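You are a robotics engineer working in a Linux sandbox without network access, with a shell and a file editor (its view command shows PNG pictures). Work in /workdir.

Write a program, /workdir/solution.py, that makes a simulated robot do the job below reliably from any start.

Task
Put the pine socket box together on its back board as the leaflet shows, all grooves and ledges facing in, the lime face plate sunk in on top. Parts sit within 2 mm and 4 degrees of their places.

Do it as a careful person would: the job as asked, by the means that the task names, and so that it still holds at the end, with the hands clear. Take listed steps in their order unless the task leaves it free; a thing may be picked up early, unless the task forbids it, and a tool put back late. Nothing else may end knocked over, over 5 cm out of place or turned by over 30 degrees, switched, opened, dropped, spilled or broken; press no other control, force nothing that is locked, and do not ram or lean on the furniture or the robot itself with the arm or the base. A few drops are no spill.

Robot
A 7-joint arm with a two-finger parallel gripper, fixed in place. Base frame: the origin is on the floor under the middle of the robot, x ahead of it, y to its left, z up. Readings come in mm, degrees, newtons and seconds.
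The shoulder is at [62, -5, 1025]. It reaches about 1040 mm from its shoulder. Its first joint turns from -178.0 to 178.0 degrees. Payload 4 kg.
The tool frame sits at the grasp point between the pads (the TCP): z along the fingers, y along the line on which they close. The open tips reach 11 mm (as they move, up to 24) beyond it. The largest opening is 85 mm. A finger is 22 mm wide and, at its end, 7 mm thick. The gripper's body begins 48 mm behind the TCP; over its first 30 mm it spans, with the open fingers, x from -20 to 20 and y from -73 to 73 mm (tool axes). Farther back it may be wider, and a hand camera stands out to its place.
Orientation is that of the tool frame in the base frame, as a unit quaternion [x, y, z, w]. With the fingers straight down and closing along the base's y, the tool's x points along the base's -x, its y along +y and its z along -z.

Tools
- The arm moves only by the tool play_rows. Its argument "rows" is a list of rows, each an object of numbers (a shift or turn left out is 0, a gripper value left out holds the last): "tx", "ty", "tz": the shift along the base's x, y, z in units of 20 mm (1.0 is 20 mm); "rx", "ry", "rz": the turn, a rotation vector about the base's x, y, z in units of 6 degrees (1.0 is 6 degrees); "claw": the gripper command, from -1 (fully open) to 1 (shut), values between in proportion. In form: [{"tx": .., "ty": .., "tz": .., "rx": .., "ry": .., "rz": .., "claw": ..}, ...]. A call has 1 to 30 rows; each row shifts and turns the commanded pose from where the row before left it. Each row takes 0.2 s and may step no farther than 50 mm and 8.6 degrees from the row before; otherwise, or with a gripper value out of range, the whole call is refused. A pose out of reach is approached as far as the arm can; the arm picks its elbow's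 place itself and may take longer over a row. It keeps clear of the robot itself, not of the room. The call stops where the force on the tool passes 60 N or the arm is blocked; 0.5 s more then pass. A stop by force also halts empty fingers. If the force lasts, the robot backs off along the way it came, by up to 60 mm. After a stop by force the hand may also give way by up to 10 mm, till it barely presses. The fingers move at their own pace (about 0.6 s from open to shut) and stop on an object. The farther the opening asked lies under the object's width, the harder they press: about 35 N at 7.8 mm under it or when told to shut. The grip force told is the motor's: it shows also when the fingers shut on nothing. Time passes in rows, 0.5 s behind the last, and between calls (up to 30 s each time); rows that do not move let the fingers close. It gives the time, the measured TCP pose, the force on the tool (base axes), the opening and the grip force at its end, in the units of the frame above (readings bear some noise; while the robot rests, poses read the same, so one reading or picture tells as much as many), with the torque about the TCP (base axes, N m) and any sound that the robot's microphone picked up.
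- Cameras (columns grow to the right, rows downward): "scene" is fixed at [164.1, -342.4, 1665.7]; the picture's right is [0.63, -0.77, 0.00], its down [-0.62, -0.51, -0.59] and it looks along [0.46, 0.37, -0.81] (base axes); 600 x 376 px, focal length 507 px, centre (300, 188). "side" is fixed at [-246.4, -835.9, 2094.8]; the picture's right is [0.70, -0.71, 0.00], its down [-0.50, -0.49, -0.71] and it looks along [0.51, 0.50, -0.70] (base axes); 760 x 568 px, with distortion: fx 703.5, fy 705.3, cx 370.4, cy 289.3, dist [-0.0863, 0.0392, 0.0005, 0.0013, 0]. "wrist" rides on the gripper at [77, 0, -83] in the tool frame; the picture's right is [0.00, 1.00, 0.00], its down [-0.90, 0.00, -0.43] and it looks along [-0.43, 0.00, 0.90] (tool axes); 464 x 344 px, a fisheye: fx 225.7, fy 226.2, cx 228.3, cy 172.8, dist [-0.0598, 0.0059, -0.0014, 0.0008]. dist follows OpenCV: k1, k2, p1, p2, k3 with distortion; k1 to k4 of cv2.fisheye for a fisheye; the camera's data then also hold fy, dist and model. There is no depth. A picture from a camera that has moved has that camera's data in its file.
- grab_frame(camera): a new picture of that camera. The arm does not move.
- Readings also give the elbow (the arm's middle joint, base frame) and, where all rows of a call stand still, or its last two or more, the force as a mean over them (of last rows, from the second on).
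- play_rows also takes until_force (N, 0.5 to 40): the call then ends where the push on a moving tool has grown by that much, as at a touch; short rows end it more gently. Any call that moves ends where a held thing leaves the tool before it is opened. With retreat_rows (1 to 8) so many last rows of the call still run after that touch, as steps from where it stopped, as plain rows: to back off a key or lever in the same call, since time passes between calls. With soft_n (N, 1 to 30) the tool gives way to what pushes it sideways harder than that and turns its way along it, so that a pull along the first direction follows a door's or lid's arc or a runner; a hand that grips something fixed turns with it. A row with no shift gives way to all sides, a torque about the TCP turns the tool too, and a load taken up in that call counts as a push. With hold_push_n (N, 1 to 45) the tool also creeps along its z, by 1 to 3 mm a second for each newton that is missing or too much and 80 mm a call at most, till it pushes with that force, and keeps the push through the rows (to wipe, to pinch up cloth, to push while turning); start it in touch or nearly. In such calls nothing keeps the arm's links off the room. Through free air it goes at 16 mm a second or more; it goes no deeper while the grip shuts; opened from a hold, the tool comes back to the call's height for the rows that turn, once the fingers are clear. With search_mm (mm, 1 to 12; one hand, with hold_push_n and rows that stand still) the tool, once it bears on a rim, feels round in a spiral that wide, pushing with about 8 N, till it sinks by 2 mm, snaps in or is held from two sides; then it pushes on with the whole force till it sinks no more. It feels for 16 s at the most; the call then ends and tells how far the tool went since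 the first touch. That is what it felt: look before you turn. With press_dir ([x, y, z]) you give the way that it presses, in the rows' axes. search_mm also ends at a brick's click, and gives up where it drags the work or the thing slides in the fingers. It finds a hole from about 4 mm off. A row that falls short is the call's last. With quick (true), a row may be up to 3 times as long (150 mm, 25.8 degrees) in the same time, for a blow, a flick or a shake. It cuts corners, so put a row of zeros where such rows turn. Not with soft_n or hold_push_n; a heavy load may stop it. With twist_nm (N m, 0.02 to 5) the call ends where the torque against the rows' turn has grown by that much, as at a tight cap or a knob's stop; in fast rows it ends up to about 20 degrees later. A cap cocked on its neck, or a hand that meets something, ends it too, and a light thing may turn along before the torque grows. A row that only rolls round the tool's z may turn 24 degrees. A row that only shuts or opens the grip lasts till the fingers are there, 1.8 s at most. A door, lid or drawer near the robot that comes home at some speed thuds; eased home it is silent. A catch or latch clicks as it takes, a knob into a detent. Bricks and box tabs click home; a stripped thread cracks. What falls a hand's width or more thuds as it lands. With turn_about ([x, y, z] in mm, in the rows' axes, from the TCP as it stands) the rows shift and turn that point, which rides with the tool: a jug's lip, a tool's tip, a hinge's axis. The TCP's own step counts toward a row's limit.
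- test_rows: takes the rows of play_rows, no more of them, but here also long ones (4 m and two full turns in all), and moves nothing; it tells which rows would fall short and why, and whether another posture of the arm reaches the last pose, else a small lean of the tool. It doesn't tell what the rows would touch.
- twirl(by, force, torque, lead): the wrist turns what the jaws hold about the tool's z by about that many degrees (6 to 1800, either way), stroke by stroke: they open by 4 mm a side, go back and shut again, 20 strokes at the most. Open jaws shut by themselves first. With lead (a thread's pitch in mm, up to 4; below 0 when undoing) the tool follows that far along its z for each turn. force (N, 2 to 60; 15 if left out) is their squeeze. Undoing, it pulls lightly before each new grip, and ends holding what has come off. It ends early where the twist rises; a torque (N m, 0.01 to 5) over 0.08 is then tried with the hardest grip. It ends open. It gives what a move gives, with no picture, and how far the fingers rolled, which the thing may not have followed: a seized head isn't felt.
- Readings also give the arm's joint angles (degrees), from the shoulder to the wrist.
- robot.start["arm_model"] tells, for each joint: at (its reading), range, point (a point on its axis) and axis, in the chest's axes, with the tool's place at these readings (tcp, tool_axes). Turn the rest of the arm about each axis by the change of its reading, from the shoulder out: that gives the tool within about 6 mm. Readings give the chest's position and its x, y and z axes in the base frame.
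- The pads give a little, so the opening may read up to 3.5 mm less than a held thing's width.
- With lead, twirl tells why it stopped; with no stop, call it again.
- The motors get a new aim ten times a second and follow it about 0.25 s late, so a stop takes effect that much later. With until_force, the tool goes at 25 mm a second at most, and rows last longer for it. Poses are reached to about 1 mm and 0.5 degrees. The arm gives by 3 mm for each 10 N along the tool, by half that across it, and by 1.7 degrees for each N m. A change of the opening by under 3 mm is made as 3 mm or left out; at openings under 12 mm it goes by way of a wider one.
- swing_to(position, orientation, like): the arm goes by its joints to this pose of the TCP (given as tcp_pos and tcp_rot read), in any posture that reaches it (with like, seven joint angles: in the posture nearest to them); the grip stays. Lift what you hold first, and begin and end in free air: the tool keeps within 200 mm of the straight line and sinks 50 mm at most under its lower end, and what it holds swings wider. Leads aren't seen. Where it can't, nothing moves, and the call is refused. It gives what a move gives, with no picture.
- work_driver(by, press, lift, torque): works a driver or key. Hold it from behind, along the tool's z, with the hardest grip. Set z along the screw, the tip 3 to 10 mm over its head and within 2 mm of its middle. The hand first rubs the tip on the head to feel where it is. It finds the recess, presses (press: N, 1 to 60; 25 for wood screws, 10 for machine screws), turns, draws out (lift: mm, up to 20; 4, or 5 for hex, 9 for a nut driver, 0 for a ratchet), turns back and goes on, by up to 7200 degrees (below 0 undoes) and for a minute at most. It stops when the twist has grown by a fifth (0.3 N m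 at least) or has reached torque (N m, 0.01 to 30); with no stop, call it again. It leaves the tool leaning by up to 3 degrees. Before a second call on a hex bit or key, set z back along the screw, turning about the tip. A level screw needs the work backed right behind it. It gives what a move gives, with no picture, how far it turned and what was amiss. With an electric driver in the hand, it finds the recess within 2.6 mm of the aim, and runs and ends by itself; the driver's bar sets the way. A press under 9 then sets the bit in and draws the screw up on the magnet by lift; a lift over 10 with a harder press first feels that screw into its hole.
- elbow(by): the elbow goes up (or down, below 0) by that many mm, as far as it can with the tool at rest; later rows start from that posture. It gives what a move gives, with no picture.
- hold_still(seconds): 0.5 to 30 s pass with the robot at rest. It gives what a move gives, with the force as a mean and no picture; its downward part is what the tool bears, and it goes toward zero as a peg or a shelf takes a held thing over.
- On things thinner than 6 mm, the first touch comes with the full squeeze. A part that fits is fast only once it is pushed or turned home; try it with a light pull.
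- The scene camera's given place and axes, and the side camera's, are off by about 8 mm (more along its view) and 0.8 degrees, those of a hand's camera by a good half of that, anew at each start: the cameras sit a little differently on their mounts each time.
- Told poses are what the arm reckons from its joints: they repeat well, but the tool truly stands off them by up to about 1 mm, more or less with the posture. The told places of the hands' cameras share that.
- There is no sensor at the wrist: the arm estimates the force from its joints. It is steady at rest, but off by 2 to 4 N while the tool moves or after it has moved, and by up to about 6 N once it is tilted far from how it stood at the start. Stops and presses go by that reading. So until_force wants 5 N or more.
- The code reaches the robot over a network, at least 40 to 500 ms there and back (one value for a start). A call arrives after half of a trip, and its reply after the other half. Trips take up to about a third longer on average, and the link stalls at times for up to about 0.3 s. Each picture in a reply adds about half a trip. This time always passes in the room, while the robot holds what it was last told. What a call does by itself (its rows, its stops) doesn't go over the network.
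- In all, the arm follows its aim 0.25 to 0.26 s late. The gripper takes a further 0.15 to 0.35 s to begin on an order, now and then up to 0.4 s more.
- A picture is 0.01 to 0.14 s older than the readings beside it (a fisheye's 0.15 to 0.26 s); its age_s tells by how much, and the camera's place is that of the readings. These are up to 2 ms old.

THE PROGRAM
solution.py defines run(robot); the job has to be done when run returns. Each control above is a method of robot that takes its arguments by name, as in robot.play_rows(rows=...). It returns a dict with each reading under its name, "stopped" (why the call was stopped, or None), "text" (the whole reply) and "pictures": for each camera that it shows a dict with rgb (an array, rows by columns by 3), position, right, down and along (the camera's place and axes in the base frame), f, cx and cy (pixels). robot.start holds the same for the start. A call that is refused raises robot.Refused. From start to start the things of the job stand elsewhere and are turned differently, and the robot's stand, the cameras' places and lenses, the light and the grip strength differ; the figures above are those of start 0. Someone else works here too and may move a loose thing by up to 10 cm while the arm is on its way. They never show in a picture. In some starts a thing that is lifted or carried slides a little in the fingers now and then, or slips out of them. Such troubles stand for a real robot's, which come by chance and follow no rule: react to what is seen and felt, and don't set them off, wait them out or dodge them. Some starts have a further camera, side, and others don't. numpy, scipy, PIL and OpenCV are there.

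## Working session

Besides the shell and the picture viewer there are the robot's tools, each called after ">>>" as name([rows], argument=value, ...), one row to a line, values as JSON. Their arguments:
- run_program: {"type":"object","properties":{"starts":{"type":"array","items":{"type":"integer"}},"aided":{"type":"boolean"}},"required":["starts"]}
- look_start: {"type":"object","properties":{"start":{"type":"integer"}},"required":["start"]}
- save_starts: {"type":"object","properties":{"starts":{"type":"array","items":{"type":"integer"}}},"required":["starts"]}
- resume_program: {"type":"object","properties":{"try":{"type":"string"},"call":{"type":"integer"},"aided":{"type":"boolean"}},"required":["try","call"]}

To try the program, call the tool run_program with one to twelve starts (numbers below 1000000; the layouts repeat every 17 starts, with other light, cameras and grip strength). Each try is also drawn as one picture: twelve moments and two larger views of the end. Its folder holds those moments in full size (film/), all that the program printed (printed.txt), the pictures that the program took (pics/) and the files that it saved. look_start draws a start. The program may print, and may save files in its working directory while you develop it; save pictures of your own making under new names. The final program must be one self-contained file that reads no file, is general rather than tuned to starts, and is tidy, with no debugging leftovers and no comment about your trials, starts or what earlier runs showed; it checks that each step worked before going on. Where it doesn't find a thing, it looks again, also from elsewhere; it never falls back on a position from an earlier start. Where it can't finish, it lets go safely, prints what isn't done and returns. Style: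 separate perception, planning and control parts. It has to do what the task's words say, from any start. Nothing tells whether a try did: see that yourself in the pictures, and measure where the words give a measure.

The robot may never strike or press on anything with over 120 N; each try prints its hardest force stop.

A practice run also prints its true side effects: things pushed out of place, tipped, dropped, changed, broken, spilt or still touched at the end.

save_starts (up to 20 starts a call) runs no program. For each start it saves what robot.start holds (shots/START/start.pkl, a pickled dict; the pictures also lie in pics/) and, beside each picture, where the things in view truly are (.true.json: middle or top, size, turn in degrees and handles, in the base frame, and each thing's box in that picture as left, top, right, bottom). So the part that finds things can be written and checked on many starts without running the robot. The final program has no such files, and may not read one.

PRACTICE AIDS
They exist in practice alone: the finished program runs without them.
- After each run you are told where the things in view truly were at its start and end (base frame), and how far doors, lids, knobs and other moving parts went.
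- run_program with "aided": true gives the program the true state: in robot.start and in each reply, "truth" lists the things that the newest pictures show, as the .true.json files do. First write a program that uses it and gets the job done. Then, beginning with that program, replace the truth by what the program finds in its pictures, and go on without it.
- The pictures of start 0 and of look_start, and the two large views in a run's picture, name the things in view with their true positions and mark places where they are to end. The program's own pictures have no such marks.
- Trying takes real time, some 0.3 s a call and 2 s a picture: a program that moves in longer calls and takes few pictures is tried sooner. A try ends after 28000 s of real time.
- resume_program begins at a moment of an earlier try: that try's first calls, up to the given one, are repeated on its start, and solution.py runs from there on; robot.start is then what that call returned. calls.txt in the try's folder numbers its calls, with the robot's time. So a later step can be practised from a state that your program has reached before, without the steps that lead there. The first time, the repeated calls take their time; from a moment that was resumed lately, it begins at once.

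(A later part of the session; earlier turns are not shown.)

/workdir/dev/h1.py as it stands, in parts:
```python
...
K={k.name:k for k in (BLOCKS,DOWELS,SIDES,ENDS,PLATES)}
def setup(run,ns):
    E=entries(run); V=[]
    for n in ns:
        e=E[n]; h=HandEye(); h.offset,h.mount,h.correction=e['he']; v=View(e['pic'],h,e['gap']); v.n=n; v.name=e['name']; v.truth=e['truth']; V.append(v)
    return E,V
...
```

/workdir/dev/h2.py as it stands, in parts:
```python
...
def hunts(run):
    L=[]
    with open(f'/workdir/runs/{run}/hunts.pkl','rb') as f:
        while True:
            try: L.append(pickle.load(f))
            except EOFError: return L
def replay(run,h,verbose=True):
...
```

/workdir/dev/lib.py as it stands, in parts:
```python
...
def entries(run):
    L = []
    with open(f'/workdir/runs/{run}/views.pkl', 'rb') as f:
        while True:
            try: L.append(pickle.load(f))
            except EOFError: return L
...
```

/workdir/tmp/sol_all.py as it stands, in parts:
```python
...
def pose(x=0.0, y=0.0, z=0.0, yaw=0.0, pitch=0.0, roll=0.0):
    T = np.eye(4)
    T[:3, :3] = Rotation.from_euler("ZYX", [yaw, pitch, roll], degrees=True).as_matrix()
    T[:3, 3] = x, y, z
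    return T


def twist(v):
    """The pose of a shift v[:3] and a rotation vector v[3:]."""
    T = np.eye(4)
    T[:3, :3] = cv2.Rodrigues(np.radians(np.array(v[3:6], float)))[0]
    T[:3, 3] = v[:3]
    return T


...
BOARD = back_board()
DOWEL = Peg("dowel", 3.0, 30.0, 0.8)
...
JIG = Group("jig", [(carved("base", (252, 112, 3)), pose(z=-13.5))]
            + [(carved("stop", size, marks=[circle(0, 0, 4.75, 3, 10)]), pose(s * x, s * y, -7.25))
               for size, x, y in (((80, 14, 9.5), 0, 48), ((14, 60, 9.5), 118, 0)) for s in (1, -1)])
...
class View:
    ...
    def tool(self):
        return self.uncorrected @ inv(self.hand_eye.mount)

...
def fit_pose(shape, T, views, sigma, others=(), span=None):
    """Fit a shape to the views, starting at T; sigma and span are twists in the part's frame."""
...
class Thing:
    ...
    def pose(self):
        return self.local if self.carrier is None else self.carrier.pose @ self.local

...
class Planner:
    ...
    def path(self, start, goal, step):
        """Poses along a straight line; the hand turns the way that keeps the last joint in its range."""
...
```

>>> run_program(starts=[7,1,3,12,13,14,15,16,17,19,21,22], aided=true)

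```text
start 7: the program ran to its end; ended at 905 s after 501 calls; force stops 0; side effects: none; picture: runs/035_start7/film.png
truly, at the start (base frame, mm): long side middle [679.0, -279.0, 760.0], turned -14.0 degrees; end piece middle [617.0, 192.0, 760.0], turned -171.0 degrees; long side middle [580.0, -377.0, 760.0], turned -3.0 degrees; end piece middle [587.0, 64.0, 760.0], turned 147.0 degrees; lime face plate middle [523.0, 260.0, 754.0], turned -78.0 degrees; clip-in switch middle [410.0, -502.0, 750.0], turned -85.0 degrees; clip-in switch middle [410.0, -567.0, 750.0], turned -87.0 degrees; clip-in switch middle [505.0, -502.0, 750.0], turned -93.0 degrees; clip-in switch middle [505.0, -567.0, 750.0], turned -96.0 degrees; clip-in blank middle [600.0, -502.0, 748.0], turned -86.0 degrees; dowel block middle [531.0, -77.0, 746.0], turned -60.0 degrees; clip-in switch middle [600.0, -567.0, 750.0], turned -90.0 degrees; blue fuse middle [380.0, -705.0, 753.0], turned -82.0 degrees
truly, at the end (base frame, mm): long side middle [704.0, -74.0, 775.0], turned -90.0 degrees; end piece middle [670.0, 18.0, 775.0], turned 90.0 degrees; long side middle [637.0, -74.0, 775.0], turned 90.0 degrees; end piece middle [671.0, -166.0, 775.0], turned -90.0 degrees; lime face plate middle [670.0, -73.0, 794.0], turned -90.0 degrees; back board middle [670.0, -74.0, 749.0], turned -90.0 degrees; dowel block middle [531.0, -77.0, 746.0], turned -60.0 degrees; socket box leaflet middle [769.0, 275.0, 873.0], turned -92.0 degrees; plate rest middle [523.0, 260.0, 746.0], turned -78.0 degrees
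truly, parts that move: brown carton right top flap turns from 90 (shut) to 0 (open) degrees: -0 at the start, -0 to -0 on the way, -0 at the end
Trying again: the face plate has left the fingers.

start 1: the program ran to its end; ended at 1334 s after 604 calls; force stops 0; side effects: none; picture: runs/035_start1/film.png
truly, at the start (base frame, mm): dowel middle [453.0, 77.0, 759.0], turned -92.0 degrees; dowel middle [451.0, 37.0, 759.0], turned -92.0 degrees; dowel middle [450.0, -3.0, 759.0], turned -92.0 degrees; dowel middle [448.0, -43.0, 759.0], turned -92.0 degrees; long side middle [593.0, -225.0, 760.0], turned 12.0 degrees; end piece middle [393.0, 166.0, 760.0], turned 29.0 degrees; long side middle [567.0, -342.0, 760.0], turned 146.0 degrees; end piece middle [388.0, -84.0, 760.0], turned 163.0 degrees; lime face plate middle [434.0, 366.0, 754.0], turned -90.0 degrees; clip-in switch middle [405.0, -452.0, 750.0], turned -93.0 degrees; clip-in blank middle [500.0, -452.0, 748.0], turned -86.0 degrees; clip-in switch middle [310.0, -452.0, 750.0], turned -85.0 degrees; clip-in switch middle [405.0, -517.0, 750.0], turned -96.0 degrees; clip-in switch middle [500.0, -517.0, 750.0], turned -90.0 degrees; clip-in switch middle [310.0, -517.0, 750.0], turned -87.0 degrees; back board middle [570.0, -25.0, 749.0], turned -90.0 degrees
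truly, at the end (base frame, mm): dowel middle [605.0, -85.0, 761.0], turned 16.0 degrees; dowel middle [604.0, 35.0, 761.0], turned 137.0 degrees; dowel middle [538.0, -85.0, 761.0], turned 134.0 degrees; dowel middle [538.0, 35.0, 761.0], turned -165.0 degrees; long side middle [604.0, -24.0, 775.0], turned -90.0 degrees; end piece middle [572.0, -117.0, 775.0], turned -90.0 degrees; long side middle [538.0, -25.0, 775.0], turned 91.0 degrees; end piece middle [571.0, 67.0, 775.0], turned 90.0 degrees; lime face plate middle [572.0, -26.0, 794.0], turned -90.0 degrees; back board middle [571.0, -25.0, 749.0], turned -90.0 degrees; dowel block middle [448.0, 17.0, 746.0], turned -91.0 degrees; socket box leaflet middle [681.0, 335.0, 873.0], turned -90.0 degrees
truly, parts that move: brown carton right top flap turns from 90 (shut) to 0 (open) degrees: -0 at the start, -0 to -0 on the way, -0 at the end
Trying again: the dowel has left the fingers.
Trying again: the long side has left the fingers.
Trying again: the end piece has left the fingers.
Trying again: the face plate has left the fingers.

start 3: the program ran to its end; ended at 1585 s after 748 calls; force stops 0; side effects: none; picture: runs/035_start3/film.png
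truly, at the start (base frame, mm): dowel middle [518.0, 193.0, 759.0], turned -100.0 degrees; dowel middle [511.0, 153.0, 759.0], turned -100.0 degrees; dowel middle [504.0, 114.0, 759.0], turned -100.0 degrees; dowel middle [497.0, 75.0, 759.0], turned -100.0 degrees; long side middle [618.0, -107.0, 760.0], turned -3.0 degrees; end piece middle [448.0, 215.0, 760.0], turned 170.0 degrees; long side middle [706.0, -168.0, 760.0], turned 177.0 degrees; end piece middle [460.0, -30.0, 760.0], turned 118.0 degrees; lime face plate middle [515.0, 503.0, 754.0], turned -62.0 degrees; clip-in blank middle [550.0, -302.0, 748.0], turned -86.0 degrees; clip-in switch middle [455.0, -302.0, 750.0], turned -93.0 degrees; clip-in switch middle [360.0, -302.0, 750.0], turned -85.0 degrees; dowel block middle [508.0, 134.0, 746.0], turned -100.0 degrees; clip-in switch middle [550.0, -367.0, 750.0], turned -90.0 degrees; back board middle [620.0, 125.0, 749.0], turned -90.0 degrees; clip-in switch middle [455.0, -367.0, 750.0], turned -96.0 degrees
truly, at the end (base frame, mm): dowel middle [654.0, 66.0, 761.0], turned 30.0 degrees; dowel middle [654.0, 186.0, 761.0], turned 150.0 degrees; dowel middle [587.0, 66.0, 761.0], turned -45.0 degrees; long side middle [654.0, 127.0, 775.0], turned -90.0 degrees; end piece middle [619.0, 34.0, 775.0], turned -90.0 degrees; long side middle [587.0, 126.0, 775.0], turned 90.0 degrees; end piece middle [621.0, 218.0, 775.0], turned 91.0 degrees; lime face plate middle [620.0, 127.0, 794.0], turned -91.0 degrees; back board middle [620.0, 126.0, 749.0], turned -90.0 degrees; dowel block middle [508.0, 133.0, 746.0], turned -100.0 degrees; clip-in blank middle [550.0, -302.0, 748.0], turned -86.0 degrees; clip-in switch middle [455.0,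 -302.0, 750.0], turned -93.0 degrees; clip-in switch middle [550.0, -367.0, 750.0], turned -90.0 degrees; clip-in switch middle [455.0, -367.0, 750.0], turned -96.0 degrees; clip-in switch middle [360.0, -302.0, 750.0], turned -85.0 degrees
truly, parts that move: brown carton right top flap turns from 90 (shut) to 0 (open) degrees: -0 at the start, -0 to -0 on the way, -0 at the end; brown carton right wall turns from 90 (shut) to 0 (open) degrees: 2 at the start, 2 to 2 on the way, 2 at the end; brown carton back top flap turns from 90 (shut) to 0 (open) degrees: 0 at the start, 0 to 0 on the way, 0 at the end; brown carton back wall turns from 90 (shut) to 0 (open) degrees: 178 at the start, 178 to 178 on the way, 178 at the end; brown carton right bottom flap turns from 90 (shut) to 0 (open) degrees: -0 at the start, -0 to -0 on the way, -0 at the end
Trying again: the dowel has left the fingers.
Trying again: the dowel has left the fingers.
Trying again: the dowel has left the fingers.
Trying again: the long side has left the fingers.
Trying again: the end piece has left the fingers.
Trying again: the face plate has left the fingers.
Not finished: the face plate was not found again. Not mounted: 1 x face plate.

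start 12: the program ran to its end; ended at 1383 s after 658 calls; force stops 0; side effects: none; picture: runs/035_start12/film.png
truly, at the start (base frame, mm): dowel middle [492.0, -8.0, 759.0], turned -73.0 degrees; dowel middle [504.0, -47.0, 759.0], turned -73.0 degrees; dowel middle [516.0, -85.0, 759.0], turned -73.0 degrees; dowel middle [528.0, -123.0, 759.0], turned -73.0 degrees; long side middle [621.0, -290.0, 760.0], turned -176.0 degrees; end piece middle [552.0, -199.0, 760.0], turned 172.0 degrees; long side middle [641.0, -386.0, 760.0], turned -32.0 degrees; end piece middle [566.0, 98.0, 760.0], turned 130.0 degrees; lime face plate middle [564.0, 277.0, 754.0], turned -86.0 degrees; dowel block middle [510.0, -66.0, 746.0], turned -73.0 degrees; clip-in switch middle [410.0, -552.0, 750.0], turned -85.0 degrees; back board middle [670.0, -125.0, 749.0], turned -90.0 degrees; clip-in switch middle [505.0, -552.0, 750.0], turned -93.0 degrees
truly, at the end (base frame, mm): dowel middle [704.0, -184.0, 761.0], turned 75.0 degrees; dowel middle [704.0, -64.0, 761.0], turned 164.0 degrees; dowel middle [638.0, -184.0, 761.0], turned -15.0 degrees; dowel middle [638.0, -64.0, 761.0], turned -135.0 degrees; long side middle [705.0, -124.0, 775.0], turned -90.0 degrees; end piece middle [672.0, -32.0, 775.0], turned 90.0 degrees; long side middle [638.0, -124.0, 775.0], turned 90.0 degrees; end piece middle [672.0, -216.0, 775.0], turned -90.0 degrees; lime face plate middle [671.0, -123.0, 794.0], turned -90.0 degrees; back board middle [671.0, -124.0, 749.0], turned -90.0 degrees; dowel block middle [509.0, -65.0, 746.0], turned -73.0 degrees; socket box leaflet middle [753.0, 229.0, 873.0], turned -98.0 degrees
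truly, parts that move: brown carton right top flap turns from 90 (shut) to 0 (open) degrees: -0 at the start, -0 to -0 on the way, -0 at the end
Trying again: the long side has left the fingers.
Trying again: the arm was stopped: the held thing left the tool.

start 13: the program ran to its end; ended at 1547 s after 653 calls; force stops 0; side effects: none; picture: runs/035_start13/film.png
truly, at the start (base frame, mm): long side middle [774.0, -290.0, 760.0], turned 174.0 degrees; end piece middle [630.0, 44.0, 760.0], turned 176.0 degrees; long side middle [629.0, -392.0, 760.0], turned -28.0 degrees; end piece middle [556.0, 80.0, 760.0], turned -85.0 degrees; lime face plate middle [602.0, 262.0, 754.0], turned -70.0 degrees; plate rest middle [602.0, 262.0, 746.0], turned -70.0 degrees
truly, at the end (base frame, mm): long side middle [688.0, -75.0, 775.0], turned 90.0 degrees; end piece middle [721.0, 17.0, 775.0], turned 90.0 degrees; long side middle [754.0, -75.0, 775.0], turned -90.0 degrees; end piece middle [722.0, -167.0, 775.0], turned -90.0 degrees; lime face plate middle [721.0, -75.0, 794.0], turned -90.0 degrees; back board middle [721.0, -75.0, 749.0], turned -90.0 degrees; dowel block middle [566.0, -85.0, 746.0], turned -107.0 degrees; socket box leaflet middle [818.0, 285.0, 873.0], turned -95.0 degrees; plate rest middle [602.0, 262.0, 746.0], turned -70.0 degrees
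truly, parts that move: brown carton right top flap turns from 90 (shut) to 0 (open) degrees: -0 at the start, -0 to -0 on the way, -0 at the end
Trying again: the dowel has left the fingers.
Trying again: the long side has left the fingers.
Trying again: the face plate has left the fingers.

start 14: the program ran to its end; ended at 1008 s after 535 calls; force stops 0; side effects: none; picture: runs/035_start14/film.png
truly, at the start (base frame, mm): long side middle [532.0, -187.0, 760.0], turned -18.0 degrees; end piece middle [445.0, 351.0, 760.0], turned -139.0 degrees; long side middle [574.0, -298.0, 760.0], turned -27.0 degrees; end piece middle [450.0, 130.0, 760.0], turned -24.0 degrees; lime face plate middle [547.0, 332.0, 754.0], turned -73.0 degrees; dowel block middle [486.0, -10.0, 746.0], turned -100.0 degrees; back board middle [620.0, 25.0, 749.0], turned -90.0 degrees; plate rest middle [547.0, 332.0, 746.0], turned -73.0 degrees; socket box leaflet middle [731.0, 385.0, 873.0], turned -90.0 degrees
truly, at the end (base frame, mm): long side middle [586.0, 27.0, 775.0], turned 90.0 degrees; end piece middle [621.0, -65.0, 775.0], turned -90.0 degrees; long side middle [653.0, 27.0, 775.0], turned -90.0 degrees; end piece middle [620.0, 119.0, 775.0], turned 90.0 degrees; lime face plate middle [620.0, 27.0, 794.0], turned -90.0 degrees; back board middle [620.0, 26.0, 749.0], turned -90.0 degrees; dowel block middle [486.0, -9.0, 746.0], turned -100.0 degrees; plate rest middle [547.0, 332.0, 746.0], turned -73.0 degrees; socket box leaflet middle [731.0, 385.0, 873.0], turned -90.0 degrees
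truly, parts that move: brown carton right top flap turns from 90 (shut) to 0 (open) degrees: -0 at the start, -0 to -0 on the way, -0 at the end
Trying again: the long side has left the fingers.
Trying again: the end piece has left the fingers.

start 15: the program ran to its end; ended at 1498 s after 800 calls; force stops 0; side effects: none; picture: runs/035_start15/film.png
truly, at the start (base frame, mm): dowel middle [492.0, -164.0, 759.0], turned -74.0 degrees; dowel middle [514.0, -241.0, 759.0], turned -74.0 degrees; long side middle [669.0, -329.0, 760.0], turned -5.0 degrees; end piece middle [502.0, 79.0, 760.0], turned -8.0 degrees; long side middle [517.0, -409.0, 760.0], turned -20.0 degrees; end piece middle [463.0, 170.0, 760.0], turned -59.0 degrees; lime face plate middle [545.0, 270.0, 754.0], turned -92.0 degrees; clip-in switch middle [360.0, -552.0, 750.0], turned -85.0 degrees; clip-in switch middle [360.0, -617.0, 750.0], turned -87.0 degrees; clip-in switch middle [455.0, -552.0, 750.0], turned -93.0 degrees; clip-in switch middle [455.0, -617.0, 750.0], turned -96.0 degrees; dowel block middle [497.0, -183.0, 746.0], turned -74.0 degrees; clip-in blank middle [550.0, -552.0, 748.0], turned -86.0 degrees; blue fuse middle [330.0, -755.0, 753.0], turned -82.0 degrees; clip-in switch middle [550.0, -617.0, 750.0], turned -90.0 degrees
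truly, at the end (base frame, mm): dowel middle [654.0, -64.0, 761.0], turned 138.0 degrees; dowel middle [588.0, -64.0, 761.0], turned 106.0 degrees; long side middle [655.0, -124.0, 775.0], turned -90.0 degrees; end piece middle [622.0, -32.0, 775.0], turned 89.0 degrees; long side middle [588.0, -124.0, 775.0], turned 90.0 degrees; end piece middle [622.0, -216.0, 775.0], turned -90.0 degrees; lime face plate middle [621.0, -124.0, 794.0], turned -90.0 degrees; back board middle [621.0, -124.0, 749.0], turned -90.0 degrees; dowel block middle [497.0, -181.0, 746.0], turned -74.0 degrees; socket box leaflet middle [710.0, 231.0, 873.0], turned -94.0 degrees; plate rest middle [545.0, 271.0, 746.0], turned -92.0 degrees
truly, parts that move: brown carton right top flap turns from 90 (shut) to 0 (open) degrees: -0 at the start, -0 to -0 on the way, -0 at the end
Trying again: the dowel has left the fingers.
Trying again: the dowel does not go in.
Trying again: the face plate has left the fingers.
Trying again: the face plate has left the fingers.

start 16: the program ran to its end; ended at 1158 s after 646 calls; force stops 0; side effects: none; picture: runs/035_start16/film.png
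truly, at the start (base frame, mm): dowel middle [492.0, -10.0, 759.0], turned -79.0 degrees; dowel middle [500.0, -49.0, 759.0], turned -79.0 degrees; dowel middle [507.0, -88.0, 759.0], turned -79.0 degrees; dowel middle [515.0, -127.0, 759.0], turned -79.0 degrees; long side middle [608.0, -199.0, 760.0], turned 177.0 degrees; end piece middle [577.0, 100.0, 760.0], turned -175.0 degrees; long side middle [633.0, -318.0, 760.0], turned 28.0 degrees; end piece middle [584.0, -25.0, 760.0], turned -155.0 degrees; lime face plate middle [603.0, 273.0, 754.0], turned -81.0 degrees; dowel block middle [503.0, -68.0, 746.0], turned -79.0 degrees; plate rest middle [603.0, 273.0, 746.0], turned -81.0 degrees; back board middle [670.0, -25.0, 749.0], turned -90.0 degrees; socket box leaflet middle [781.0, 335.0, 873.0], turned -90.0 degrees
truly, at the end (base frame, mm): dowel middle [703.0, -85.0, 761.0], turned 45.0 degrees; dowel middle [702.0, 35.0, 761.0], turned -164.0 degrees; dowel middle [637.0, -86.0, 761.0], turned -14.0 degrees; dowel middle [636.0, 34.0, 761.0], turned -165.0 degrees; long side middle [636.0, -26.0, 775.0], turned 91.0 degrees; end piece middle [669.0, 67.0, 775.0], turned 91.0 degrees; long side middle [703.0, -25.0, 775.0], turned -89.0 degrees; end piece middle [671.0, -118.0, 775.0], turned -90.0 degrees; lime face plate middle [669.0, -25.0, 794.0], turned -89.0 degrees; back board middle [669.0, -25.0, 749.0], turned -90.0 degrees; dowel block middle [504.0, -70.0, 746.0], turned -79.0 degrees; plate rest middle [603.0, 273.0, 746.0], turned -81.0 degrees; socket box leaflet middle [781.0, 335.0, 873.0], turned -90.0 degrees
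truly, parts that move: brown carton right top flap turns from 90 (shut) to 0 (open) degrees: -0 at the start, -0 to -0 on the way, -0 at the end
Trying again: the dowel has left the fingers.
Trying again: the dowel has left the fingers.
Trying again: the long side has left the fingers.
Trying again: the end piece has left the fingers.
Trying again: the face plate has left the fingers.

start 17: the program ran to its end; ended at 1723 s after 744 calls; force stops 0; side effects: none; picture: runs/035_start17/film.png
truly, at the start (base frame, mm): dowel middle [510.0, 25.0, 759.0], turned -95.0 degrees; dowel middle [507.0, -15.0, 759.0], turned -95.0 degrees; dowel middle [504.0, -54.0, 759.0], turned -95.0 degrees; dowel middle [501.0, -94.0, 759.0], turned -95.0 degrees; long side middle [597.0, -189.0, 760.0], turned 166.0 degrees; end piece middle [495.0, 217.0, 760.0], turned 52.0 degrees; long side middle [692.0, -267.0, 760.0], turned 7.0 degrees; end piece middle [647.0, 363.0, 760.0], turned -159.0 degrees; lime face plate middle [580.0, 345.0, 754.0], turned -90.0 degrees; clip-in switch middle [410.0, -452.0, 750.0], turned -85.0 degrees; clip-in switch middle [505.0, -452.0, 750.0], turned -93.0 degrees; clip-in switch middle [410.0, -517.0, 750.0], turned -87.0 degrees; clip-in switch middle [505.0, -517.0, 750.0], turned -96.0 degrees; clip-in blank middle [600.0, -452.0, 748.0], turned -86.0 degrees; clip-in switch middle [600.0, -517.0, 750.0], turned -90.0 degrees; dowel block middle [506.0, -35.0, 746.0], turned -95.0 degrees
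truly, at the end (base frame, mm): dowel middle [704.0, -84.0, 761.0], turned 44.0 degrees; dowel middle [704.0, 36.0, 761.0], turned -166.0 degrees; dowel middle [638.0, -84.0, 761.0], turned -30.0 degrees; dowel middle [638.0, 36.0, 761.0], turned -152.0 degrees; long side middle [637.0, -24.0, 775.0], turned 90.0 degrees; end piece middle [670.0, 68.0, 775.0], turned 90.0 degrees; long side middle [704.0, -24.0, 775.0], turned -90.0 degrees; end piece middle [671.0, -116.0, 775.0], turned -91.0 degrees; lime face plate middle [671.0, -23.0, 794.0], turned 90.0 degrees; back board middle [671.0, -24.0, 749.0], turned -90.0 degrees; dowel block middle [506.0, -33.0, 746.0], turned -94.0 degrees; socket box leaflet middle [781.0, 335.0, 873.0], turned -90.0 degrees; plate rest middle [580.0, 345.0, 746.0], turned -90.0 degrees
truly, parts that move: brown carton right top flap turns from 90 (shut) to 0 (open) degrees: -0 at the start, -0 to -0 on the way, -0 at the end
Trying again: the dowel has left the fingers.
Trying again: the dowel has left the fingers.
Trying again: the long side has left the fingers.
Trying again: the long side has left the fingers.
Trying again: the long side has left the fingers.
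Trying again: the end piece has left the fingers.
Trying again: the face plate has left the fingers.

start 19: the program ran to its end; ended at 1194 s after 620 calls; force stops 0; side effects: none; picture: runs/035_start19/film.png
truly, at the start (base frame, mm): dowel middle [542.0, 108.0, 759.0], turned -74.0 degrees; dowel middle [553.0, 70.0, 759.0], turned -74.0 degrees; dowel middle [563.0, 31.0, 759.0], turned -74.0 degrees; dowel middle [574.0, -7.0, 759.0], turned -74.0 degrees; long side middle [714.0, -152.0, 760.0], turned -166.0 degrees; end piece middle [568.0, 185.0, 760.0], turned -106.0 degrees; long side middle [692.0, -288.0, 760.0], turned 172.0 degrees; end piece middle [699.0, 375.0, 760.0], turned 4.0 degrees; lime face plate middle [572.0, 335.0, 754.0], turned -88.0 degrees; plate rest middle [572.0, 335.0, 746.0], turned -88.0 degrees; dowel block middle [558.0, 51.0, 746.0], turned -74.0 degrees
truly, at the end (base frame, mm): dowel middle [754.0, -36.0, 761.0], turned 74.0 degrees; dowel middle [754.0, 84.0, 761.0], turned 163.0 degrees; dowel middle [688.0, -36.0, 761.0], turned -15.0 degrees; dowel middle [688.0, 84.0, 761.0], turned -135.0 degrees; long side middle [688.0, 24.0, 775.0], turned 90.0 degrees; end piece middle [722.0, 116.0, 775.0], turned 90.0 degrees; long side middle [755.0, 24.0, 775.0], turned -90.0 degrees; end piece middle [722.0, -68.0, 775.0], turned -90.0 degrees; lime face plate middle [722.0, 25.0, 794.0], turned -90.0 degrees; back board middle [721.0, 25.0, 749.0], turned -90.0 degrees; dowel block middle [558.0, 51.0, 746.0], turned -74.0 degrees; plate rest middle [572.0, 335.0, 746.0], turned -88.0 degrees; socket box leaflet middle [831.0, 385.0, 873.0], turned -90.0 degrees
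Trying again: the long side has left the fingers.
Trying again: the end piece has left the fingers.

start 21: the program ran to its end; ended at 2005 s after 831 calls; force stops 0; side effects: none; picture: runs/035_start21/film.png
truly, at the start (base frame, mm): dowel middle [564.0, 114.0, 759.0], turned -90.0 degrees; dowel middle [564.0, 74.0, 759.0], turned -90.0 degrees; dowel middle [565.0, 34.0, 759.0], turned -90.0 degrees; dowel middle [565.0, -6.0, 759.0], turned -90.0 degrees; long side middle [654.0, -169.0, 760.0], turned -15.0 degrees; end piece middle [494.0, -58.0, 760.0], turned -7.0 degrees; long side middle [719.0, -243.0, 760.0], turned 2.0 degrees; end piece middle [489.0, 304.0, 760.0], turned -1.0 degrees; lime face plate middle [579.0, 376.0, 754.0], turned -84.0 degrees; dowel block middle [564.0, 54.0, 746.0], turned -90.0 degrees; back board middle [670.0, 25.0, 749.0], turned -90.0 degrees
truly, at the end (base frame, mm): dowel middle [704.0, -35.0, 761.0], turned 30.0 degrees; dowel middle [703.0, 85.0, 761.0], turned -44.0 degrees; dowel middle [638.0, -35.0, 761.0], turned -26.0 degrees; dowel middle [637.0, 85.0, 761.0], turned -151.0 degrees; long side middle [637.0, 25.0, 775.0], turned 91.0 degrees; end piece middle [669.0, 117.0, 775.0], turned 90.0 degrees; long side middle [704.0, 25.0, 775.0], turned -89.0 degrees; end piece middle [672.0, -67.0, 775.0], turned -90.0 degrees; lime face plate middle [670.0, 26.0, 794.0], turned -89.0 degrees; back board middle [671.0, 25.0, 749.0], turned -90.0 degrees; dowel block middle [564.0, 54.0, 746.0], turned -90.0 degrees; clip-in blank middle [600.0, -402.0, 748.0], turned -86.0 degrees; clip-in switch middle [505.0, -402.0, 750.0], turned -93.0 degrees; clip-in switch middle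 [600.0, -467.0, 750.0], turned -90.0 degrees; clip-in switch middle [410.0, -402.0, 750.0], turned -85.0 degrees; clip-in switch middle [505.0, -467.0, 750.0], turned -96.0 degrees
truly, parts that move: brown carton right top flap turns from 90 (shut) to 0 (open) degrees: -0 at the start, -0 to -0 on the way, -0 at the end; brown carton back top flap turns from 90 (shut) to 0 (open) degrees: 0 at the start, 0 to 0 on the way, 0 at the end; brown carton back wall turns from 90 (shut) to 0 (open) degrees: 178 at the start, 178 to 178 on the way, 178 at the end; brown carton right wall turns from 90 (shut) to 0 (open) degrees: 2 at the start, 2 to 2 on the way, 2 at the end
Trying again: the dowel has left the fingers.
Trying again: the long side has left the fingers.
Trying again: the end piece has left the fingers.
Trying again: the face plate has left the fingers.
Not finished: the face plate was not found again. Not mounted: 1 x face plate.

start 22: the program ran to its end; ended at 1313 s after 625 calls; force stops 0; side effects: none; picture: runs/035_start22/film.png
truly, at the start (base frame, mm): dowel middle [616.0, 20.0, 759.0], turned -112.0 degrees; dowel middle [601.0, -17.0, 759.0], turned -112.0 degrees; dowel middle [586.0, -54.0, 759.0], turned -112.0 degrees; dowel middle [571.0, -91.0, 759.0], turned -112.0 degrees; long side middle [726.0, -209.0, 760.0], turned -153.0 degrees; end piece middle [528.0, 348.0, 760.0], turned 174.0 degrees; long side middle [652.0, -333.0, 760.0], turned -170.0 degrees; end piece middle [606.0, 87.0, 760.0], turned 85.0 degrees; lime face plate middle [615.0, 267.0, 754.0], turned -100.0 degrees; plate rest middle [615.0, 267.0, 746.0], turned -100.0 degrees
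truly, at the end (base frame, mm): dowel middle [755.0, -84.0, 761.0], turned 15.0 degrees; dowel middle [754.0, 36.0, 761.0], turned -15.0 degrees; dowel middle [688.0, -85.0, 761.0], turned -44.0 degrees; dowel middle [687.0, 35.0, 761.0], turned -150.0 degrees; long side middle [688.0, -25.0, 775.0], turned 91.0 degrees; end piece middle [723.0, -116.0, 775.0], turned -90.0 degrees; long side middle [754.0, -24.0, 775.0], turned -90.0 degrees; end piece middle [720.0, 68.0, 775.0], turned 90.0 degrees; lime face plate middle [721.0, -24.0, 794.0], turned -90.0 degrees; back board middle [721.0, -25.0, 749.0], turned -90.0 degrees; dowel block middle [593.0, -37.0, 746.0], turned -112.0 degrees; plate rest middle [615.0, 267.0, 746.0], turned -100.0 degrees; socket box leaflet middle [826.0, 341.0, 873.0], turned -90.0 degrees
truly, parts that move: brown carton right top flap turns from 90 (shut) to 0 (open) degrees: -0 at the start, -0 to -0 on the way, -0 at the end
Trying again: the dowel has left the fingers.
Trying again: the end piece has left the fingers.
Trying again: the face plate has left the fingers.
```

```bash
cd /workdir; for s in 3 21; do echo == $s; awk '/CHAOS face/{p=1} p' runs/035_start$s/log.txt | grep -v "^    #\|find " | cut -c1-220 | head -50; done
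```

```text
== 3
!! CHAOS face plate in insert gap 0.0
!! Setback #653 v120 t=1328 the face plate has left the fingers
  RECOVER #653 held None gap 0.0 None
MOUNT face plate #654 t=1335 q=[12. 44.  4. 74. -3. 62. -8.]
  SEEK face plate #654 v120
    hunt face plate v120x4 0.42 [620.1  126.19 794.1   89.46  -0.11   0.07] | true-mine [-0.1   0.81 -0.1 ] yaw 179.5 tilt 0
    hunt face plate v120x8 0.45 [620.06 126.29 794.08  89.46  -0.11   0.05] | true-mine [-0.06  0.71 -0.08] yaw 179.5 tilt 0
    hunt face plate v138x4 0.38 [620.07 126.   793.52  89.39  -0.06   0.01] | true-mine [-0.07  1.    0.48] yaw 179.6 tilt 0
    hunt face plate v138x8 0.34 [620.09 126.25 793.94  89.47  -0.07   0.04] | true-mine [-0.09  0.75  0.06] yaw 179.5 tilt 0
!! Stuck #747 v146 t=1567 the face plate was not found again
  RECOVER #747 held None gap 85.3 None
END calls 748 views 146 t=1585 real 1781 cpu 344 elb 43 q3 73
== 21
!! CHAOS face plate in insert gap 0.0
  home_in err [-0.21  0.41  0.11] [ 0.74 -0.44 -0.05]
!! Setback #740 v136 t=1752 the face plate has left the fingers
  RECOVER #740 held None gap 0.0 None
MOUNT face plate #741 t=1754 q=[ -7.  51. -13.  62.  10.  68.  -5.]
  SEEK face plate #741 v136
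    hunt face plate v136x4 0.50 [667.96  26.75 793.41  90.65  -0.01   0.27] | true-mine [ 2.04 -0.75  0.59] yaw -179.7 tilt 0
    hunt face plate v136x8 0.47 [667.82  26.81 793.21  90.71  -0.03   0.27] | true-mine [ 2.18 -0.81  0.79] yaw -179.7 tilt 0
    hunt face plate v154x4 0.38 [669.58  27.1  798.71  90.64   0.33  16.22] | true-mine [ 0.42 -1.1  -4.71] yaw -179.5 tilt 0
    hunt face plate v154x8 0.36 [667.78  26.68 793.26  90.72  -0.16   0.37] | true-mine [ 2.22 -0.68  0.74] yaw -179.7 tilt 0
!! Stuck #830 v162 t=1988 the face plate was not found again
  RECOVER #830 held None gap 85.3 None
END calls 831 views 162 t=2005 real 2160 cpu 549 elb 55 q3 142
```

```bash
cd /workdir; grep -n "Setback\|CHAOS" runs/035_start15/log.txt runs/035_start12/log.txt | cut -c1-160; awk '/CHAOS dowel/{p=1} /does not go in/{exit} p' runs/035_start15/log.txt | grep -v "^    #\|find \|home_in\|  box" | cut -c1-200 | head -50
```

```text
runs/035_start15/log.txt:24:!! Setback #93 v19 t=229 the dowel has left the fingers
runs/035_start15/log.txt:151:!! Setback #289 v45 t=549 the dowel does not go in
runs/035_start15/log.txt:371:!! Setback #702 v114 t=1290 the face plate has left the fingers
runs/035_start15/log.txt:386:!! CHAOS face plate in insert gap 0.0
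runs/035_start15/log.txt:387:!! Setback #741 v121 t=1360 the face plate has left the fingers
runs/035_start12/log.txt:117:!! CHAOS long side in insert gap 0.0
runs/035_start12/log.txt:118:!! Setback #257 v47 t=499 the long side has left the fingers
runs/035_start12/log.txt:266:!! CHAOS end piece in insert gap 11.9
runs/035_start12/log.txt:267:!! Setback #562 v99 t=1173 the arm was stopped: the held thing left the tool
```

```bash
cd /workdir; sed -n 20,175p runs/035_start15/log.txt | grep -v "^    #\|find \|home_in\|  box" | cut -c1-210 | head -75; cd dev; cat > t10.py <<'EOF'
from h2 import *
for run,first in (('035_start3',120),('035_start21',136)):
    for h in hunts(run):
        if h['ns'][0]==first: print(run,h['ns']); replay(run,h)
EOF
python3 t10.py
```

```text
  felt 0.34
  hold v18 [ 0.16  0.09 -0.   -0.   -0.05 -0.  ] 0.50/25 | true-mine [ 1.29 -0.57  1.86] yaw 117.0 tilt 0
!! Setback #93 v19 t=229 the dowel has left the fingers
  RECOVER #93 held None gap 0.0 None
MOUNT dowel #94 t=232 q=[ -3.  40.   9.  82.  -7.  58. -46.]
  SEEK dowel #94 v19
    hunt dowel v19x4 0.75 [ 617.19 -122.63  765.91  140.44    0.63    0.  ] | true-mine [0.81 0.63 4.09] yaw 73.6 tilt 0
  FOUND [ 617.19 -122.63  765.91  140.44    0.63    0.  ] | true-mine [0.81 0.63 4.09] yaw 73.6 tilt 0
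  spot dowel True moved [ 1.54  1.72 -1.29 -0.01] | true-mine [3.09 0.99 5.39] yaw 73.6 tilt 0
  spot dowel True moved [-0.03  0.03  0.    0.12] | true-mine [3.09 1.02 5.39] yaw 73.4 tilt 0
  pick #116 cost 0.1 w6/24 low False final True at [ 614.96 -123.21  788.89 -159.45    0.05   -0.44]
  down -4.0 [-0.55  0.03 -3.95 -0.2  -0.35 -0.08]
  felt 3.95
  hold v25 [ 1.99  0.44  0.   -0.   -0.01 -0.  ] 0.61/23 | true-mine [ 2.9  -3.42  1.23] yaw 13.3 tilt 0
  felt -0.19
  lower False [-0.1  -0.17  9.    0.13  0.01  0.11]
  felt -3.71
  lower False [-0.37  0.24  9.   -0.32  0.1   0.04]
  felt -0.01
  lower False [-0.17 -0.06  9.    0.16  0.09  0.03]
  felt -0.41
  lower False [-0.63  0.14  9.    0.2   0.08  0.03]
  down -0.5 [-0.11 -0.17 -0.5   0.2   0.08  0.03]
  felt 0.50
  hold v30 [ 0.07  0.03  0.    0.   -0.    0.  ] 0.68/24 | true-mine [ 3.63 -3.49  1.78] yaw 13.9 tilt 0
  felt -0.21
  lower False [ 0.21 -0.06  9.    0.14 -0.08 -0.01]
  felt -0.11
  lower False [-0.11  0.2   9.    0.12 -0.09 -0.02]
  felt -0.01
  lower False [-0.2  -0.47  9.    0.14 -0.09 -0.02]
  felt 0.09
  lower False [-0.35 -0.26  9.    0.15 -0.1  -0.03]
  down -0.1 [-0.   -0.12 -0.11 -0.27  0.1  -0.14]
  felt 0.11
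  hold v35 [0.08 0.02 0.   0.   0.01 0.  ] 0.57/24 | true-mine [ 3.21 -3.18  1.7 ] yaw 14.4 tilt 0
  felt -0.10
  lower False [-0.2   0.27  9.   -0.08  0.01 -0.08]
  felt -0.00
  lower False [-0.35 -0.35  9.   -0.08  0.01 -0.08]
  felt -0.01
  lower False [-0.11 -0.17  9.   -0.07  0.   -0.09]
  felt 0.20
  lower False [-0.23  0.19  9.   -0.09 -0.   -0.09]
  down 0.0 [ 0.1  -0.35  0.01  0.01 -0.2   0.03]
  felt -0.01
  hold v40 [-0.06  0.02  0.    0.    0.01  0.  ] 0.60/25 | true-mine [ 3.33 -4.18  1.41] yaw 14.2 tilt 0
  felt -0.07
  lower False [ 0.46  0.22  9.   -0.1   0.37 -0.16]
  felt -0.13
  lower False [ 0.22  0.01  9.    0.02 -0.15 -0.13]
  felt 0.10
  lower False [-0.01 -0.25  9.    0.02 -0.15 -0.13]
  felt -0.10
  lower False [-0.07 -0.17  9.   -0.09  0.12  0.11]
!! Setback #289 v45 t=549 the dowel does not go in
  RECOVER #289 held dowel gap 5.6 [62.02 33.52 23.5  29.91  0.12  0.11]
  SETDOWN [ 458.   -312.    753.5   119.74    0.      0.  ]
  hold v45 [0.2  0.   0.31 0.03 0.19 0.  ] 0.51/25 [ 0.8  -0.56 -7.22 -0.41  3.19  0.01] 0.76/23 | true-mine [ 3.86 -5.42  9.04] yaw 14.1 tilt 0
  hold v46 [ 0.15 -0.03 -0.17  0.    0.28  0.  ] 0.79/23 [ 0.5  -0.05 -0.66 -0.    0.44  0.  ] 0.80/23 | true-mine [ 3.78 -5.84  8.57] yaw 14.2 tilt 3
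  down -7.0 [ 0.   -0.06 -7.05  0.21 -0.1   0.07]
  felt 7.05
  release [-187.33  161.76   -0.28   30.12   -0.2     0.03] [-0.6  0.3 -0.3]
MOUNT dowel #304 t=574 q=[-29.  40.  17.  84. -13.  62. -11.]
  spot dowel False moved [-0. -0.  0.  0.] | true-mine [ 3.05 -5.14  1.5 ] yaw 14.0 tilt 0
  SEEK dowel #307 v48
    hunt dowel v48x4 0.70 [ 460.65 -316.62  753.5   -57.06    0.      0.  ] | true-mine [ 0.35 -0.38  1.5 ] yaw -168.9 tilt 0
  FOUND [ 460.65 -316.62  753.5   122.94   -0.      0.  ] | true-mine [ 0.35 -0.38  1.5 ] yaw 11.1 tilt 0
  spot dowel True moved [0.74 0.2  0.   0.08] | true-mine [ 0.93 -0.9   1.5 ] yaw 11.0 tilt 0
  pick #327 cost 0.1 w6/24 low False final True at [ 460.07 -316.1   777.79  153.03    0.     -0.  ]
  down -0.5 [ 0.43  0.54 -0.48  0.32  0.22  0.05]
  felt 0.48
  hold v53 [ 0.06 -0.09 -0.    0.   -0.02 -0.  ] 0.60/23 | true-mine [ 0.48 -0.5   1.51] yaw -19.2 tilt 0
035_start3 [120, 121, 122, 123]
    [616. 126. 795.  90.  -0.  95.] err 3.9 sup 0.32 like 0.26 score 0.31 gap -3.9
    [606. 127. 800.  90.   1. 119.] err 15.6 sup 0.31 like 0.31 score 0.32 gap -5.4
    [623. 126. 795.  90.   2.  80.] err 3.6 sup 0.31 like 0.25 score 0.28 gap -4.0
    [634. 126. 800.  90.   0.  58.] err 15.4 sup 0.34 like 0.34 score 0.27 gap -5.1
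    [610. 126. 794.  89.  -0.  -1.] err 10.4 sup 0.56 like 0.56 score 0.18 gap -3.6
035_start3 [120, 121, 122, 123, 124, 125, 126, 127]
    [613. 116. 769.  89.  -0.  70.] err 28.2 sup 0.34 like 0.26 score 0.20 gap -9.5
    [631. 116. 794.  89.  -0.   1.] err 15.2 sup 0.42 like 0.30 score 0.26 gap -3.6
    [610. 137. 794.  90.   0.  -1.] err 14.3 sup 0.41 like 0.29 score 0.20 gap -3.6
    [631. 116. 794.  89.  -0.   1.] err 15.4 sup 0.41 like 0.29 score 0.26 gap -3.6
    [595. 130. 767.  89.  -0.  98.] err 36.8 sup 0.33 like 0.33 score 0.24 gap -7.7
035_start21 [136, 137, 138, 139]
    [688.  22. 762.  91.  -0.  91.] err 37.1 sup 0.38 like 0.38 score 0.30 gap -11.8
    [674.  19. 769.  91.  -0. 112.] err 26.5 sup 0.47 like 0.31 score 0.23 gap -10.7
    [664.  27. 797.  90.   2. 100.] err 6.8 sup 0.41 like 0.31 score 0.28 gap -3.8
    [691.   6. 762.  91.  -0.  84.] err 43.5 sup 0.38 like 0.35 score 0.26 gap -11.7
    [684.  27. 804.  90.  -1.  61.] err 17.4 sup 0.36 like 0.36 score 0.31 gap -6.4
035_start21 [136, 137, 138, 139, 140, 141, 142, 143]
    [658.  27. 793.  91.  -0.  -1.] err 12.4 sup 0.55 like 0.51 score 0.16 gap -3.6
    [694.  20. 762.  91.  -1.  81.] err 40.4 sup 0.35 like 0.35 score 0.31 gap -13.4
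    [657.  27. 792.  90.   0.  -4.] err 12.8 sup 0.48 like 0.48 score 0.18 gap -2.7
    [666.  36. 786.  91.   1.  16.] err 13.5 sup 0.40 like 0.40 score 0.31 gap -9.0
    [665.  29. 790.  85.  -0.  -7.] err 6.9 sup 0.37 like 0.37 score 0.25 gap -7.0
```

```bash
cd /workdir/dev; cat > t11.py <<'EOF'
from h1 import *
def test(run, verbose):
    E=entries(run); ns=[e['n'] for e in E if e['name']=='gauge' and e['truth']]
    E,V=setup(run,ns); out=[]
    for v in V:
        e=E[v.n]; held=[t for t in e['things'] if t[3]]
        if not held: continue
        T=held[0][1]; b=e['board']
        others=[(K[t[0]].shape,t[1]) for t in e['things'] if not t[3]]+[(BOARD,b),(JIG,b)]
        local=inv(e['tool'])@T; T=v.tool@local
        closing=np.round(abs(local[1,:3])); sigma=np.r_[np.where(closing,0.5,1.5),np.where(closing,2,0.7)]*np.r_[1,1,0.02,np.full(3,0.1)]
        f0=fit_pose(DOWEL,T,[v],sigma,others)
        F=[fit_pose(DOWEL,T@twist(np.r_[s*(1-closing)*[1,1,0],0,0,0]),[v],sigma,others) for s in (-6,-4,-2,2,4,6)]
        f1=max(F,key=lambda f:f.support)
        tr=[np.array(t['centre']) for t in v.truth if t['name']=='dowel']
        if not tr: continue
        tr=min(tr,key=lambda c:norm(c-T[:3,3]))
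        if norm(tr-T[:3,3])>12: continue
        e0,e1=(norm((tr-f.pose[:3,3])[:2]) for f in (f0,f1))
        if verbose or norm((f1.pose-f0.pose)[:3,3])>1 and f1.support>f0.support: print(run,v.n,'base %.2f err %.1f  wide %.2f err %.1f'%(f0.support,e0,f1.support,e1))
        out.append(f0.support)
    return out
test('035_start15',True)
import os
S=[]
for d in sorted(glob.glob('/workdir/runs/03[345]_*')): S+=test(os.path.basename(d),False)
print(len(S),np.percentile(S,[0,5,25,50,75]))
EOF
python3 t11.py
```

```text
035_start15 18 base 0.50 err 1.3  wide 0.60 err 5.4
035_start15 25 base 0.61 err 4.4  wide 0.62 err 4.5
035_start15 30 base 0.68 err 4.6  wide 0.68 err 4.5
035_start15 35 base 0.57 err 4.5  wide 0.61 err 1.2
035_start15 40 base 0.60 err 4.9  wide 0.63 err 7.1
035_start15 53 base 0.60 err 0.5  wide 0.59 err 4.5
035_start15 59 base 0.63 err 1.3  wide 0.66 err 1.7
035_start15 65 base 0.41 err 0.8  wide 0.61 err 4.1
035_start15 71 base 0.64 err 1.4  wide 0.70 err 4.9
033_start11 18 base 0.52 err 0.2  wide 0.53 err 4.4
033_start11 52 base 0.78 err 1.7  wide 0.80 err 3.0
033_start11 67 base 0.72 err 2.1  wide 0.81 err 0.3
033_start11 86 base 0.49 err 2.1  wide 0.65 err 0.6
033_start13 24 base 0.55 err 0.7  wide 0.55 err 4.7
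033_start13 36 base 0.50 err 1.2  wide 0.60 err 3.4
033_start15 42 base 0.58 err 0.6  wide 0.62 err 4.9
033_start15 48 base 0.59 err 1.0  wide 0.68 err 4.7
033_start3 18 base 0.48 err 0.3  wide 0.54 err 3.8
033_start3 30 base 0.44 err 0.8  wide 0.53 err 6.8
033_start3 42 base 0.50 err 0.8  wide 0.62 err 4.4
033_start7 18 base 0.60 err 1.9  wide 0.71 err 5.0
033_start7 24 base 0.63 err 2.3  wide 0.70 err 6.8
033_start9 24 base 0.58 err 0.4  wide 0.69 err 5.2
033_start9 30 base 0.50 err 1.5  wide 0.58 err 5.3
033_start9 42 base 0.52 err 0.7  wide 0.53 err 1.9
034_start0 18 base 0.50 err 0.8  wide 0.69 err 4.3
034_start0 30 base 0.51 err 0.3  wide 0.57 err 4.3
034_start0 36 base 0.54 err 0.5  wide 0.58 err 4.3
034_start10 24 base 0.61 err 1.5  wide 0.66 err 6.0
034_start2 24 base 0.59 err 1.1  wide 0.70 err 4.4
034_start2 32 base 0.53 err 1.6  wide 0.63 err 2.9
034_start4 18 base 0.61 err 1.3  wide 0.65 err 5.9
034_start5 18 base 0.50 err 2.0  wide 0.52 err 5.8
034_start5 36 base 0.51 err 0.6  wide 0.51 err 4.4
034_start6 18 base 0.62 err 1.5  wide 0.64 err 4.1
034_start6 24 base 0.59 err 2.1  wide 0.63 err 1.5
034_start7 24 base 0.58 err 2.0  wide 0.72 err 7.0
034_start9 24 base 0.60 err 1.3  wide 0.70 err 5.4
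034_start9 30 base 0.56 err 1.2  wide 0.61 err 5.0
035_start1 47 base 0.50 err 0.6  wide 0.53 err 0.9
035_start12 30 base 0.43 err 1.0  wide 0.56 err 4.6
035_start13 24 base 0.54 err 0.9  wide 0.64 err 4.7
035_start13 36 base 0.52 err 0.9  wide 0.66 err 5.2
035_start15 18 base 0.50 err 1.3  wide 0.60 err 5.4
035_start15 35 base 0.57 err 4.5  wide 0.61 err 1.2
035_start15 40 base 0.60 err 4.9  wide 0.63 err 7.1
035_start15 65 base 0.41 err 0.8  wide 0.61 err 4.1
035_start15 71 base 0.64 err 1.4  wide 0.70 err 4.9
035_start16 24 base 0.59 err 1.1  wide 0.73 err 5.5
035_start16 33 base 0.69 err 0.6  wide 0.70 err 5.4
035_start17 51 base 0.45 err 1.6  wide 0.52 err 5.4
035_start19 18 base 0.52 err 1.4  wide 0.67 err 7.7
035_start21 18 base 0.62 err 4.1  wide 0.62 err 3.5
035_start21 24 base 0.64 err 1.6  wide 0.69 err 5.2
035_start21 48 base 0.48 err 1.2  wide 0.59 err 3.7
035_start3 37 base 0.60 err 3.7  wide 0.65 err 5.7
035_start3 44 base 0.47 err 1.1  wide 0.56 err 4.9
035_start3 56 base 0.51 err 0.5  wide 0.54 err 4.5
035_start7 24 base 0.61 err 3.0  wide 0.78 err 7.2
134 [0.41 0.48 0.55 0.59 0.63]
```

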